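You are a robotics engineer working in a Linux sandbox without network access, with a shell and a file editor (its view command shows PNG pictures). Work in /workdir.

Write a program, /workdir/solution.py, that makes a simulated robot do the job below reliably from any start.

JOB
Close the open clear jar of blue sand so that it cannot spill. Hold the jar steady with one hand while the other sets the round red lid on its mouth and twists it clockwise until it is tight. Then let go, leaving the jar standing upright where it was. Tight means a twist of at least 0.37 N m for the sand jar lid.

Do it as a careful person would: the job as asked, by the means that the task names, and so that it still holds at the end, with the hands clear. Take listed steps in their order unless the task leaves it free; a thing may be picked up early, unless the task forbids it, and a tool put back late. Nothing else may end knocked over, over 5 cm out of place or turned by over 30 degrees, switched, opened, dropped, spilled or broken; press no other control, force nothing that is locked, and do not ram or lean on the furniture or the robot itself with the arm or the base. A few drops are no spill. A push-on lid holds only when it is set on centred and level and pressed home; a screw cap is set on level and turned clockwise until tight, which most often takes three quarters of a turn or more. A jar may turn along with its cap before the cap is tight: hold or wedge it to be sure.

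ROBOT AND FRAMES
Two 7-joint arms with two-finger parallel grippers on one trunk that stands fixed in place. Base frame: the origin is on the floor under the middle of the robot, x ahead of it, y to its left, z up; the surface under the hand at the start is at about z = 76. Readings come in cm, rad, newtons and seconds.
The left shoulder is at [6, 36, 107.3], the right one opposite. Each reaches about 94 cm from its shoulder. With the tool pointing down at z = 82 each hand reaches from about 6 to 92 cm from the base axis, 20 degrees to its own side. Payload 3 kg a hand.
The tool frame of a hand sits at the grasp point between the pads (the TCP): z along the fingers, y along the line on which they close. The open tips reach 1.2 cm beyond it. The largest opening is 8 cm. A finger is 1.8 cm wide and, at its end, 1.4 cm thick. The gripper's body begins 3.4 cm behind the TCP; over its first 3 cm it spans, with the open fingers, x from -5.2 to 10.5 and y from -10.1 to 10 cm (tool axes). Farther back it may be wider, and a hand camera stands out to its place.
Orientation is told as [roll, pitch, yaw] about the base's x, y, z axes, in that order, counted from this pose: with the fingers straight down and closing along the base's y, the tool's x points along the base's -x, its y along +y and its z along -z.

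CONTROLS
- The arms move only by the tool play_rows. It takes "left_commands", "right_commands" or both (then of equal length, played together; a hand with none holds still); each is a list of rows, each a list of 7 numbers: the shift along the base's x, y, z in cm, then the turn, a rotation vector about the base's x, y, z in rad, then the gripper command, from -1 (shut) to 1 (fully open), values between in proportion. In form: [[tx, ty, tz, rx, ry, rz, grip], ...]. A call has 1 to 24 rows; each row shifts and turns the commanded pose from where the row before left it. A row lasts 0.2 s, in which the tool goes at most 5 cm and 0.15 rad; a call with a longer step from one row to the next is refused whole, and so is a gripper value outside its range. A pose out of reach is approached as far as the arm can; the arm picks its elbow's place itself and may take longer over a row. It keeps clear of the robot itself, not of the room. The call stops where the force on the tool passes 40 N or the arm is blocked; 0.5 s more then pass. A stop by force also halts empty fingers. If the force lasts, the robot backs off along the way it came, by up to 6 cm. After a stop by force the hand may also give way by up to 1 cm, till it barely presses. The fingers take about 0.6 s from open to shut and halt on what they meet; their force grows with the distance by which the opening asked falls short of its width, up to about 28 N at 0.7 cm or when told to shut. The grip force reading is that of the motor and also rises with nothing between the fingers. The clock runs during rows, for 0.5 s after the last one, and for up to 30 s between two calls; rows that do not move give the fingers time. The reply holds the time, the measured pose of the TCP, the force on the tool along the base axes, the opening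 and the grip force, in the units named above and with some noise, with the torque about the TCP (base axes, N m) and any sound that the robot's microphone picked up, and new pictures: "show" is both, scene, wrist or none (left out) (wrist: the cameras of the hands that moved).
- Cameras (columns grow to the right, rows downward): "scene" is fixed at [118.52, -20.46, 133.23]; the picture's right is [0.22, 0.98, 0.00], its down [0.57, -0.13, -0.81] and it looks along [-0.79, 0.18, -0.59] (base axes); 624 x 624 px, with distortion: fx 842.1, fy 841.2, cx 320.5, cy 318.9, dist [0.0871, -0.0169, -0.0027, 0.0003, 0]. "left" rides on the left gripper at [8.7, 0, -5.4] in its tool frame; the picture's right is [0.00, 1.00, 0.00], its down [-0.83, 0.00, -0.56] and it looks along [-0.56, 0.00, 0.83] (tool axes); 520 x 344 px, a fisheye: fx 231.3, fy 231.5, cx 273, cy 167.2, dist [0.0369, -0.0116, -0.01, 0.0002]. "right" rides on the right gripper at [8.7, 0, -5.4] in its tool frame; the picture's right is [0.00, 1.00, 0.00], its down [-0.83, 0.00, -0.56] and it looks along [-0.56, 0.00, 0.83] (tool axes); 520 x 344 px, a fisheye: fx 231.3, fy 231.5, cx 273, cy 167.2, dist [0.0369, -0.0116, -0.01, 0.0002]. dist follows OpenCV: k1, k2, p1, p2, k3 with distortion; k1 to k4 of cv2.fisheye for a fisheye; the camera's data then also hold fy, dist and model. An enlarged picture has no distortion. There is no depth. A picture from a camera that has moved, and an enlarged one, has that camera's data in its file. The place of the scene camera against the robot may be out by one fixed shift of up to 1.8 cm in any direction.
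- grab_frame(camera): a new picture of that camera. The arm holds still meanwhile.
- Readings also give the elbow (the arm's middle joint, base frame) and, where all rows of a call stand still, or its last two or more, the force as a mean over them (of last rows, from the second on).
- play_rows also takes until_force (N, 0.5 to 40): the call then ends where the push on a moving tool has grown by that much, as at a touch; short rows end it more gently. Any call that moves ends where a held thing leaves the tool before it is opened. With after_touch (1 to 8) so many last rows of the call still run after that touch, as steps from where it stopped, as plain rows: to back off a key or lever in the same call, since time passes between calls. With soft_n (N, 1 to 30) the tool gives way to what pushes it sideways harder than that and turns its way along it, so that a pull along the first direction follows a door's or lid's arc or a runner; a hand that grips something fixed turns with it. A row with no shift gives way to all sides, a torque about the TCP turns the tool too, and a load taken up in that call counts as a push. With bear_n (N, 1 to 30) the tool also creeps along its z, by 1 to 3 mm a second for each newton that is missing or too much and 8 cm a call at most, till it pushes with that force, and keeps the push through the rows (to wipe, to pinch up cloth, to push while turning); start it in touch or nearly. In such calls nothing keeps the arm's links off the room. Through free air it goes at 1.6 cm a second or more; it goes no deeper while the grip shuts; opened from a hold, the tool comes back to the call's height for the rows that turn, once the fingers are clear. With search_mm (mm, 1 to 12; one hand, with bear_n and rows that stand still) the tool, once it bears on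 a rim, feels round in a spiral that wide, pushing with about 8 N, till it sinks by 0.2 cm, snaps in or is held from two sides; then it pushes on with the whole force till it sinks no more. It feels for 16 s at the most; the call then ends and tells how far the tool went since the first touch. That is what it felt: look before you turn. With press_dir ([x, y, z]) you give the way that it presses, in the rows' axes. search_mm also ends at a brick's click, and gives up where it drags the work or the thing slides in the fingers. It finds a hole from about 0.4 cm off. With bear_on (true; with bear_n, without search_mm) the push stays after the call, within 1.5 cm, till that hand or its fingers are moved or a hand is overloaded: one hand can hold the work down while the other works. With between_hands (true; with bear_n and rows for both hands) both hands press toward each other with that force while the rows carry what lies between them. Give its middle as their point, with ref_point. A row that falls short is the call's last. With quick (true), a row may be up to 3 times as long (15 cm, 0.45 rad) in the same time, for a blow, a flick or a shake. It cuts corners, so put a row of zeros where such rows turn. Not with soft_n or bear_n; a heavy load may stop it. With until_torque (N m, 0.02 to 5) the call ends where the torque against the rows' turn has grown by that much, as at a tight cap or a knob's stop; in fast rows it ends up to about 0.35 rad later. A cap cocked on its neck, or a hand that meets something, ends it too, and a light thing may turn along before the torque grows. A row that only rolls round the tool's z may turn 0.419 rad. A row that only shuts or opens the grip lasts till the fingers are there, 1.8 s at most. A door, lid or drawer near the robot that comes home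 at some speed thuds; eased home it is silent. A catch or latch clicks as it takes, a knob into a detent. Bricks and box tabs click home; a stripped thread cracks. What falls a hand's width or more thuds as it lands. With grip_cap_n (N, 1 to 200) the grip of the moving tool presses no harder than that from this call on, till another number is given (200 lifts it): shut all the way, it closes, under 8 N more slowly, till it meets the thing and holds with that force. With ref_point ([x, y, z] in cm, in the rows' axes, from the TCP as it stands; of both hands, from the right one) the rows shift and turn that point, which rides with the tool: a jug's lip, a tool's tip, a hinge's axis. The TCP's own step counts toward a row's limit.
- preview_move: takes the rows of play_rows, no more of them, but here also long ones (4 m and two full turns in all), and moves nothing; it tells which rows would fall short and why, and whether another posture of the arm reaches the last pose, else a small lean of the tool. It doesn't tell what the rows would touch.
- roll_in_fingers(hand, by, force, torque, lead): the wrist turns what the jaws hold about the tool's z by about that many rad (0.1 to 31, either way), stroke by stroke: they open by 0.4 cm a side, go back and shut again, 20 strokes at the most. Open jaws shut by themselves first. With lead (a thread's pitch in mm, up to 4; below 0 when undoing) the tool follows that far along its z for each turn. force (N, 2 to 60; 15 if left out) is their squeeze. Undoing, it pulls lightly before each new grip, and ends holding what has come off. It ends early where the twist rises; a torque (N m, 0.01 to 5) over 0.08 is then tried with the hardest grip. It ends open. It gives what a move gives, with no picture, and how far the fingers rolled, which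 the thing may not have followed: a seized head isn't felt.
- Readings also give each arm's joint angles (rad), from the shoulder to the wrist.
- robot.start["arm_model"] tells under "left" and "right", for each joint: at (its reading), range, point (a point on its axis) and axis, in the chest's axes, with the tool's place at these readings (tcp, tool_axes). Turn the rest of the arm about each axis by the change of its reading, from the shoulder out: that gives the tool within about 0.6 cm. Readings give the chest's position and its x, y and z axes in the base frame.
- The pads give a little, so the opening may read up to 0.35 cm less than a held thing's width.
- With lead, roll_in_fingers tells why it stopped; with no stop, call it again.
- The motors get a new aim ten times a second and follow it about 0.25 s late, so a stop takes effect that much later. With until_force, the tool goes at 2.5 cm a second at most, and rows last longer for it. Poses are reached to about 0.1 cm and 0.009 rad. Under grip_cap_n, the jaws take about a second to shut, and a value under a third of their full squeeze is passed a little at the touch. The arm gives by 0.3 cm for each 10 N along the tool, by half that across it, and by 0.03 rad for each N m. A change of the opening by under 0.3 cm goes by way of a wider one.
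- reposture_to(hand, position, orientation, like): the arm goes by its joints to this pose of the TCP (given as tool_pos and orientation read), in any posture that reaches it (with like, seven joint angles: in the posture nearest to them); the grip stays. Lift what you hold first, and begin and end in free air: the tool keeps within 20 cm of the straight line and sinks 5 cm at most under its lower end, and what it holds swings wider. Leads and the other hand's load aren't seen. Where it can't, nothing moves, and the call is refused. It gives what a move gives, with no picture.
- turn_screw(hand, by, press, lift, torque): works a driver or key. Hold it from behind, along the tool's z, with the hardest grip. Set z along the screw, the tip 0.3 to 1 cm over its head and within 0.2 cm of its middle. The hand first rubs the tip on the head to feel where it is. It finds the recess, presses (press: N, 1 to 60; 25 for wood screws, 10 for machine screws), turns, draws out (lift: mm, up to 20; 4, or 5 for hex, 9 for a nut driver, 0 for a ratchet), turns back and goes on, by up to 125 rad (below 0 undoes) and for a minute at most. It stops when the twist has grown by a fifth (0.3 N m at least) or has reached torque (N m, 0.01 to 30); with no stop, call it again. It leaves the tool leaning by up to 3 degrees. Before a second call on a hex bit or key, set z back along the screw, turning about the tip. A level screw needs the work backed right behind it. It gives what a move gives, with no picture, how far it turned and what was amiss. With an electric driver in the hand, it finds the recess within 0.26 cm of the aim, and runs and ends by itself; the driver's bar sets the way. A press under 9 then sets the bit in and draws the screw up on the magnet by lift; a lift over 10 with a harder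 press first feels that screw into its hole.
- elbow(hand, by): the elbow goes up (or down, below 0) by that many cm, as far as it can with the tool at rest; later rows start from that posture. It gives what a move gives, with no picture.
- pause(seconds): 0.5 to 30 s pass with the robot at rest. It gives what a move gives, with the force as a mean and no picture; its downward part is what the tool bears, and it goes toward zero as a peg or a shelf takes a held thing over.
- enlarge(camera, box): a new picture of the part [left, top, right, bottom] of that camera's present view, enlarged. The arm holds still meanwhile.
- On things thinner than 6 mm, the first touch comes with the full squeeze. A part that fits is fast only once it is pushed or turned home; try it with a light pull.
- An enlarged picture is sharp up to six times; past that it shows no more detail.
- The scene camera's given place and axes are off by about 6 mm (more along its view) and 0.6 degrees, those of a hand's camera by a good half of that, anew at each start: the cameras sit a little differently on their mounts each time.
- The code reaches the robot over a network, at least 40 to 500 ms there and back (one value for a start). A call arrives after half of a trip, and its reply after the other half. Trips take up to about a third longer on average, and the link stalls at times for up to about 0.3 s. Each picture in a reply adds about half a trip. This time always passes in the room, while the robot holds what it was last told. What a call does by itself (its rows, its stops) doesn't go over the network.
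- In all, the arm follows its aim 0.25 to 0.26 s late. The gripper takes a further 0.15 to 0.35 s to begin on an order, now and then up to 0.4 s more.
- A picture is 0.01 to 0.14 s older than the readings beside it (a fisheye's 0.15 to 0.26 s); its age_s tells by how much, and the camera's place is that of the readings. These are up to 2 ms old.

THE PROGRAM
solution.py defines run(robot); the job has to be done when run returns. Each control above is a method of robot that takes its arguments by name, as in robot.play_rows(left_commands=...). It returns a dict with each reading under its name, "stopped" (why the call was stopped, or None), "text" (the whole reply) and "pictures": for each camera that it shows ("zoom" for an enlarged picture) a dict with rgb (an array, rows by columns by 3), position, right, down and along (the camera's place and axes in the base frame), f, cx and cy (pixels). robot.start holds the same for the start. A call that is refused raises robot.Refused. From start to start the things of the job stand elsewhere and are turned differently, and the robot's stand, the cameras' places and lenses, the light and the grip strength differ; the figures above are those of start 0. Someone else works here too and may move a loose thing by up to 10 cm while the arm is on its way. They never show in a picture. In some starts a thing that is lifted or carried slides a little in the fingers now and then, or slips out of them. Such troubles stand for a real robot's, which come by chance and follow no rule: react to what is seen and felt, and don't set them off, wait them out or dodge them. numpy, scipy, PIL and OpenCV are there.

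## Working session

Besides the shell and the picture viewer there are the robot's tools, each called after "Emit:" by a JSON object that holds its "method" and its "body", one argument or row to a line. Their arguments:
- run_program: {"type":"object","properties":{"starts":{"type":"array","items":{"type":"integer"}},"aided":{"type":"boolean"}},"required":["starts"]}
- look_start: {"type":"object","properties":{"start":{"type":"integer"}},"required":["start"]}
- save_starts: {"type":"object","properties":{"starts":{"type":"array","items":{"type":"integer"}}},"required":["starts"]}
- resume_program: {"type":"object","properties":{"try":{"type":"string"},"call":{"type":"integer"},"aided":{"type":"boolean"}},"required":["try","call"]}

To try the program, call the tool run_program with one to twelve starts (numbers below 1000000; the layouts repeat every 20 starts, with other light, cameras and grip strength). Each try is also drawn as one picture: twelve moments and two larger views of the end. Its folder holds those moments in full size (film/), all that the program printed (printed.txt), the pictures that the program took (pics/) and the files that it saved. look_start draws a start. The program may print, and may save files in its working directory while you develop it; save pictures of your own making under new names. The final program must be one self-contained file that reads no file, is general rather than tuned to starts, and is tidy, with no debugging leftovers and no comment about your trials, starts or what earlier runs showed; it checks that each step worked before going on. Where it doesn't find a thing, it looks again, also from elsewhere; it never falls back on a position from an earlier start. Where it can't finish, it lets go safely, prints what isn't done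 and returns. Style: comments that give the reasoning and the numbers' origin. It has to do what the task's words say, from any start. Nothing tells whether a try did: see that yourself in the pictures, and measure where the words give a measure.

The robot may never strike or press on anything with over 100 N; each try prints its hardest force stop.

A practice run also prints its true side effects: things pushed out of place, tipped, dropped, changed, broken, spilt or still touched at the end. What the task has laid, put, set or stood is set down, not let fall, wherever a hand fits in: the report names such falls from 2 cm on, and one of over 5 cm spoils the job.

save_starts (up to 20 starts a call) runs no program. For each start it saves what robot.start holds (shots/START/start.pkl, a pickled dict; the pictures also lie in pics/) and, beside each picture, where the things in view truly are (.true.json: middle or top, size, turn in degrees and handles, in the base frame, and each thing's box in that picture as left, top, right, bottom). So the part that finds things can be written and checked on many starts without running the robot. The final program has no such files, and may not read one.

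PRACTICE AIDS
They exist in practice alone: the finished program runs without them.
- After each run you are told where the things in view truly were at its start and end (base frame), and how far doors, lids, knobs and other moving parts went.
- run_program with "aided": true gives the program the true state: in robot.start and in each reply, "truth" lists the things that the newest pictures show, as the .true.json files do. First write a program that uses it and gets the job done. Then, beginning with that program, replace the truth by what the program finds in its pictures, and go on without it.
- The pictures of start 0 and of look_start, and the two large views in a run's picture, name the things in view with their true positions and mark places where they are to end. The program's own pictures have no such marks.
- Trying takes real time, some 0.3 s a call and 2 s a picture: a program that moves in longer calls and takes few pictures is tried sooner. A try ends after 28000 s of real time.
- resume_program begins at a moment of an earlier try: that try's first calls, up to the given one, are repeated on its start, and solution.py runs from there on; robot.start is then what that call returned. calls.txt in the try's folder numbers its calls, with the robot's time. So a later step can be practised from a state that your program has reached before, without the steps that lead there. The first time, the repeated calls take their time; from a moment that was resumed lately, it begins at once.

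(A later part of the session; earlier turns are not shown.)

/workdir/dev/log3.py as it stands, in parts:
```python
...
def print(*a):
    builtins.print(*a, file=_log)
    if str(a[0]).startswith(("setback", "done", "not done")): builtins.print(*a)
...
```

Emit:
{"method": "run_program", "body": {
  "starts": [1234,5677,20412,31418,44449,58203,77785,90010,123456,654327]
}}

```text
start 1234: the program ran to its end; ended at 226 s after 119 calls; force stops 0; side effects: none; picture: runs/028_start1234/film.png
truly, at the start (base frame, cm): sand jar lid middle [65.0, 0.0, 76.7], turned -90.0 degrees; jar of blue sand middle [76.4, -8.7, 81.4], turned -173.0 degrees; green mat middle [74.8, 23.6, 76.1], its own corners [[82.3, 8.5, 76.1], [81.4, 38.5, 76.1], [80.8, 38.8, 76.3], [81.8, 8.8, 76.3]], 52% lying open
truly, at the end (base frame, cm): sand jar lid middle [76.5, -8.3, 86.4], turned 20.0 degrees; jar of blue sand middle [76.5, -8.3, 81.4], turned -178.0 degrees; green mat middle [74.8, 23.6, 76.1], its own corners [[82.3, 8.5, 76.1], [81.4, 38.5, 76.1], [80.8, 38.8, 76.3], [81.8, 8.8, 76.3]], 52% lying open; small usb plug middle [59.6, 52.7, 76.3], turned -30.0 degrees; usb lead middle [70.3, 58.3, 76.2]
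truly, parts that move: top stock drawer slides from 0 (shut) to 475 (open) mm: 0 at the start, 0 to 0 on the way, 0 at the end
done: the lid is tight at 0.62 N m and the jar stands where it was

start 5677: the program ran to its end; ended at 191 s after 119 calls; force stops 0; side effects: none; picture: runs/028_start5677/film.png
truly, at the start (base frame, cm): sand jar lid middle [75.0, 10.0, 76.7], turned -90.0 degrees; jar of blue sand middle [83.6, -2.5, 81.4], turned 120.0 degrees; green mat middle [84.8, 33.6, 76.1], its own corners [[92.3, 18.5, 76.1], [91.4, 48.5, 76.1], [90.8, 48.8, 76.3], [91.8, 18.8, 76.3]], 52% lying open
truly, at the end (base frame, cm): sand jar lid middle [83.7, -2.4, 86.4], turned 51.0 degrees; jar of blue sand middle [83.7, -2.4, 81.4], turned 122.0 degrees; green mat middle [84.8, 33.6, 76.1], its own corners [[92.3, 18.5, 76.1], [91.4, 48.5, 76.1], [90.8, 48.8, 76.3], [91.8, 18.8, 76.3]], 52% lying open; top stock drawer middle [74.0, -27.0, 61.4], slid to 0.0 (shut 0.0, open 47.5)
truly, parts that move: top stock drawer slides from 0 (shut) to 475 (open) mm: 0 at the start, 0 to 0 on the way, 0 at the end
done: the lid is tight at 0.63 N m and the jar stands where it was

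start 20412: the program ran to its end; ended at 203 s after 119 calls; force stops 0; side effects: none; picture: runs/028_start20412/film.png
truly, at the start (base frame, cm): sand jar lid middle [70.0, 10.0, 76.7], turned -90.0 degrees; jar of blue sand middle [81.8, 10.2, 81.4], turned -134.0 degrees; green mat middle [79.8, 33.6, 76.1], its own corners [[87.3, 18.5, 76.1], [86.4, 48.5, 76.1], [85.8, 48.8, 76.3], [86.8, 18.8, 76.3]], 52% lying open
truly, at the end (base frame, cm): sand jar lid middle [81.8, 10.2, 86.4], turned 43.0 degrees; jar of blue sand middle [81.8, 10.2, 81.4], turned -141.0 degrees; green mat middle [79.8, 33.6, 76.1], its own corners [[87.3, 18.5, 76.1], [86.4, 48.5, 76.1], [85.8, 48.8, 76.3], [86.8, 18.8, 76.3]], 52% lying open; small usb plug middle [64.6, 62.7, 76.3], turned -30.0 degrees; top stock drawer middle [69.0, -27.0, 61.4], slid to 0.0 (shut 0.0, open 47.5); usb lead middle [75.3, 68.3, 76.2]
truly, parts that move: top stock drawer slides from 0 (shut) to 475 (open) mm: 0 at the start, 0 to 0 on the way, 0 at the end
done: the lid is tight at 0.66 N m and the jar stands where it was

start 31418: the program ran to its end; ended at 223 s after 120 calls; force stops 0; side effects: none; picture: runs/028_start31418/film.png
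truly, at the start (base frame, cm): sand jar lid middle [70.0, 5.0, 76.7], turned -90.0 degrees; jar of blue sand middle [86.3, -4.2, 81.4], turned 150.0 degrees; green mat middle [79.8, 28.6, 76.1], its own corners [[87.3, 13.5, 76.1], [86.4, 43.5, 76.1], [85.8, 43.8, 76.3], [86.8, 13.8, 76.3]], 52% lying open; top stock drawer middle [69.0, -32.0, 61.4], slid to 0.0 (shut 0.0, open 47.5); small usb plug middle [64.6, 57.7, 76.3], turned -30.0 degrees
truly, at the end (base frame, cm): sand jar lid middle [86.1, -3.9, 86.4], turned 35.0 degrees; jar of blue sand middle [86.1, -3.9, 81.4], turned 151.0 degrees; green mat middle [79.8, 28.6, 76.1], its own corners [[87.3, 13.5, 76.1], [86.4, 43.5, 76.1], [85.8, 43.8, 76.3], [86.8, 13.8, 76.3]], 52% lying open; top stock drawer middle [69.0, -32.0, 61.4], slid to 0.0 (shut 0.0, open 47.5); small usb plug middle [64.6, 57.7, 76.3], turned -30.0 degrees
truly, parts that move: top stock drawer slides from 0 (shut) to 475 (open) mm: 0 at the start, 0 to 0 on the way, 0 at the end
done: the lid is tight at 0.59 N m and the jar stands where it was

start 44449: the program ran to its end; ended at 209 s after 121 calls; force stops 0; side effects: none; picture: runs/028_start44449/film.png
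truly, at the start (base frame, cm): sand jar lid middle [65.0, 5.0, 76.7], turned -90.0 degrees; jar of blue sand middle [80.6, -25.9, 81.4], turned 154.0 degrees; green mat middle [74.8, 28.6, 76.1], its own corners [[82.3, 13.5, 76.1], [81.4, 43.5, 76.1], [80.8, 43.8, 76.3], [81.8, 13.8, 76.3]], 52% lying open; top stock drawer middle [64.0, -32.0, 61.4], slid to 0.0 (shut 0.0, open 47.5)
truly, at the end (base frame, cm): sand jar lid middle [80.6, -25.7, 86.5], turned 23.0 degrees; jar of blue sand middle [80.6, -25.7, 81.4], turned 153.0 degrees; green mat middle [74.8, 28.6, 76.1], its own corners [[82.3, 13.5, 76.1], [81.4, 43.5, 76.1], [80.8, 43.8, 76.3], [81.8, 13.8, 76.3]], 52% lying open; small usb plug middle [59.6, 57.7, 76.3], turned -30.0 degrees
truly, parts that move: top stock drawer slides from 0 (shut) to 475 (open) mm: 0 at the start, 0 to 0 on the way, 0 at the end
done: the lid is tight at 0.57 N m and the jar stands where it was

start 58203: the program ran to its end; ended at 179 s after 118 calls; force stops 0; side effects: none; picture: runs/028_start58203/film.png
truly, at the start (base frame, cm): sand jar lid middle [65.0, 5.0, 76.7], turned -90.0 degrees; jar of blue sand middle [68.5, -13.0, 81.4], turned -180.0 degrees; green mat middle [74.8, 28.6, 76.1], its own corners [[82.3, 13.5, 76.1], [81.4, 43.5, 76.1], [80.8, 43.8, 76.3], [81.8, 13.8, 76.3]], 52% lying open
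truly, at the end (base frame, cm): sand jar lid middle [68.7, -12.7, 86.4], turned 41.0 degrees; jar of blue sand middle [68.7, -12.7, 81.4], turned -177.0 degrees; green mat middle [74.8, 28.6, 76.1], its own corners [[82.3, 13.5, 76.1], [81.4, 43.5, 76.1], [80.8, 43.8, 76.3], [81.8, 13.8, 76.3]], 52% lying open; small usb plug middle [59.6, 57.7, 76.3], turned -30.0 degrees
done: the lid is tight at 0.60 N m and the jar stands where it was

start 77785: the program ran to its end; ended at 161 s after 108 calls; force stops 0; side effects: none; picture: runs/028_start77785/film.png
truly, at the start (base frame, cm): sand jar lid middle [70.0, 5.0, 76.7], turned -90.0 degrees; jar of blue sand middle [61.0, -10.0, 81.4], turned -90.0 degrees; green mat middle [79.8, 28.6, 76.1], its own corners [[87.3, 13.5, 76.1], [86.4, 43.5, 76.1], [85.8, 43.8, 76.3], [86.8, 13.8, 76.3]], 52% lying open
truly, at the end (base frame, cm): sand jar lid middle [61.0, -10.0, 86.5], turned 39.0 degrees; jar of blue sand middle [61.0, -10.0, 81.4], turned -90.0 degrees; green mat middle [79.8, 28.6, 76.1], its own corners [[87.3, 13.5, 76.1], [86.4, 43.5, 76.1], [85.8, 43.8, 76.3], [86.8, 13.8, 76.3]], 52% lying open; top stock drawer middle [69.0, -32.0, 61.4], slid to 0.0 (shut 0.0, open 47.5); small usb plug middle [64.6, 57.7, 76.3], turned -30.0 degrees
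truly, parts that move: top stock drawer slides from 0 (shut) to 475 (open) mm: 0 at the start, 0 to 0 on the way, 0 at the end
done: the lid is tight at 0.58 N m and the jar stands where it was

start 90010: the program ran to its end; ended at 182 s after 116 calls; force stops 0; side effects: none; picture: runs/028_start90010/film.png
truly, at the start (base frame, cm): sand jar lid middle [70.0, 10.0, 76.7], turned -90.0 degrees; jar of blue sand middle [80.2, 6.5, 81.4], turned 13.0 degrees; green mat middle [79.8, 33.6, 76.1], its own corners [[87.3, 18.5, 76.1], [86.4, 48.5, 76.1], [85.8, 48.8, 76.3], [86.8, 18.8, 76.3]], 52% lying open; small usb plug middle [64.6, 62.7, 76.3], turned -30.0 degrees
truly, at the end (base frame, cm): sand jar lid middle [80.1, 6.2, 86.4], turned 30.0 degrees; jar of blue sand middle [80.1, 6.2, 81.4], turned 15.0 degrees; green mat middle [79.8, 33.6, 76.1], its own corners [[87.3, 18.5, 76.1], [86.4, 48.5, 76.1], [85.8, 48.8, 76.3], [86.8, 18.8, 76.3]], 52% lying open; top stock drawer middle [69.0, -27.0, 61.4], slid to 0.0 (shut 0.0, open 47.5); small usb plug middle [64.6, 62.7, 76.3], turned -30.0 degrees
truly, parts that move: top stock drawer slides from 0 (shut) to 475 (open) mm: 0 at the start, 0 to 0 on the way, 0 at the end
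done: the lid is tight at 0.60 N m and the jar stands where it was

start 123456: the program ran to its end; ended at 271 s after 156 calls; force stops 0; side effects: none; picture: runs/028_start123456/film.png
truly, at the start (base frame, cm): sand jar lid middle [65.0, 5.0, 76.7], turned -90.0 degrees; jar of blue sand middle [73.1, -16.8, 81.4], turned 41.0 degrees; green mat middle [74.8, 28.6, 76.1], its own corners [[82.3, 13.5, 76.1], [81.4, 43.5, 76.1], [80.8, 43.8, 76.3], [81.8, 13.8, 76.3]], 52% lying open; top clear bag middle [106.1, 10.8, 83.7], its own corners [[100.7, 4.4, 83.0], [110.0, 3.5, 83.1], [111.4, 16.8, 84.2], [102.0, 17.6, 83.8]], 100% lying open
truly, at the end (base frame, cm): sand jar lid middle [73.4, -16.5, 86.4], turned 23.0 degrees; jar of blue sand middle [73.4, -16.5, 81.4], turned 49.0 degrees; green mat middle [74.8, 28.6, 76.1], its own corners [[82.3, 13.5, 76.1], [81.4, 43.5, 76.1], [80.8, 43.8, 76.3], [81.8, 13.8, 76.3]], 52% lying open; small usb plug middle [59.6, 57.7, 76.3], turned -30.0 degrees
setback: the left hand was stopped (stopped in row 6 (left hand): the held thing left the tool; the commanded pose is now the measured one)
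setback: a finger landed on the lid
done: the lid is tight at 0.62 N m and the jar stands where it was

start 654327: the program ran to its end; ended at 207 s after 117 calls; force stops 0; side effects: none; picture: runs/028_start654327/film.png
truly, at the start (base frame, cm): sand jar lid middle [65.0, 0.0, 76.7], turned -90.0 degrees; jar of blue sand middle [72.8, -22.2, 81.4], turned -42.0 degrees; green mat middle [74.8, 23.6, 76.1], its own corners [[82.3, 8.5, 76.1], [81.4, 38.5, 76.1], [80.8, 38.8, 76.3], [81.8, 8.8, 76.3]], 52% lying open
truly, at the end (base frame, cm): sand jar lid middle [72.7, -22.0, 86.5], turned 26.0 degrees; jar of blue sand middle [72.7, -22.0, 81.4], turned -41.0 degrees; green mat middle [74.8, 23.6, 76.1], its own corners [[82.3, 8.5, 76.1], [81.4, 38.5, 76.1], [80.8, 38.8, 76.3], [81.8, 8.8, 76.3]], 52% lying open; small usb plug middle [59.6, 52.7, 76.3], turned -30.0 degrees; usb lead middle [70.3, 58.3, 76.2]
done: the lid is tight at 0.56 N m and the jar stands where it was
```

```bash
cd /workdir && python3 - <<'EOF'
import glob,os
from PIL import Image, ImageDraw
ds=sorted(glob.glob('runs/02[678]_*'))
M=Image.new('RGB',(10*170,3*170))
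for i,d in enumerate(ds):
    im=Image.open(d+'/film.png').convert('RGB').crop((120,600,520,1000)).resize((170,170),Image.LANCZOS)
    ImageDraw.Draw(im).text((2,2),d.split('start')[1],fill=(0,255,0)); M.paste(im,((i%10)*170,(i//10)*170))
M.save('dev/v.png'); print(len(ds))
EOF
grep -c "held thing left" runs/02[678]_*/printed.txt | grep -v ":0"; grep -h "^setback" runs/02[678]_*/printed.txt | cut -c1-42 | sort | uniq -c; grep -h "^done" runs/02[678]_*/printed.txt | grep -oE "0\.[0-9]+" | sort | sed -n '1p;$p'; cmp solution.py runs/028_start1234/solution.py && echo same
```

```text
30
runs/026_start103/printed.txt:2
runs/026_start104/printed.txt:1
runs/026_start107/printed.txt:1
runs/027_start101/printed.txt:3
runs/028_start123456/printed.txt:1
      1 setback: a finger landed on the lid
      8 setback: the left hand was stopped (stoppe
0.56
0.66
same
```

View /workdir/dev/v.png

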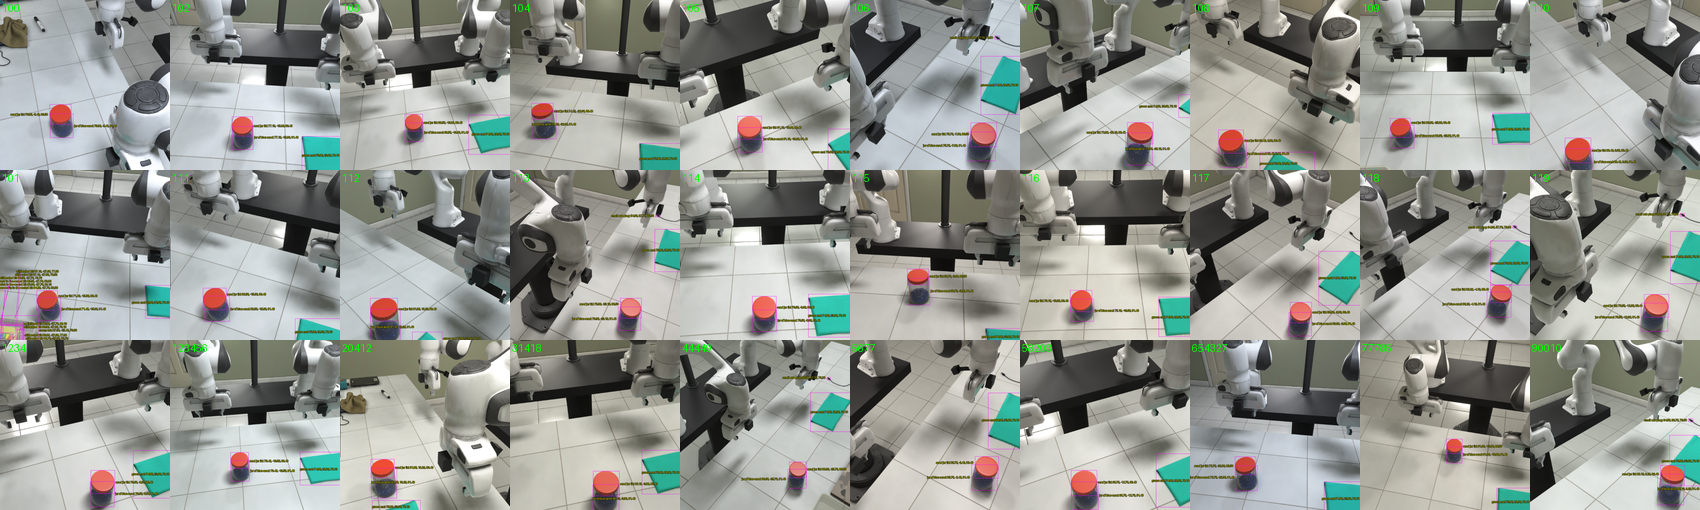

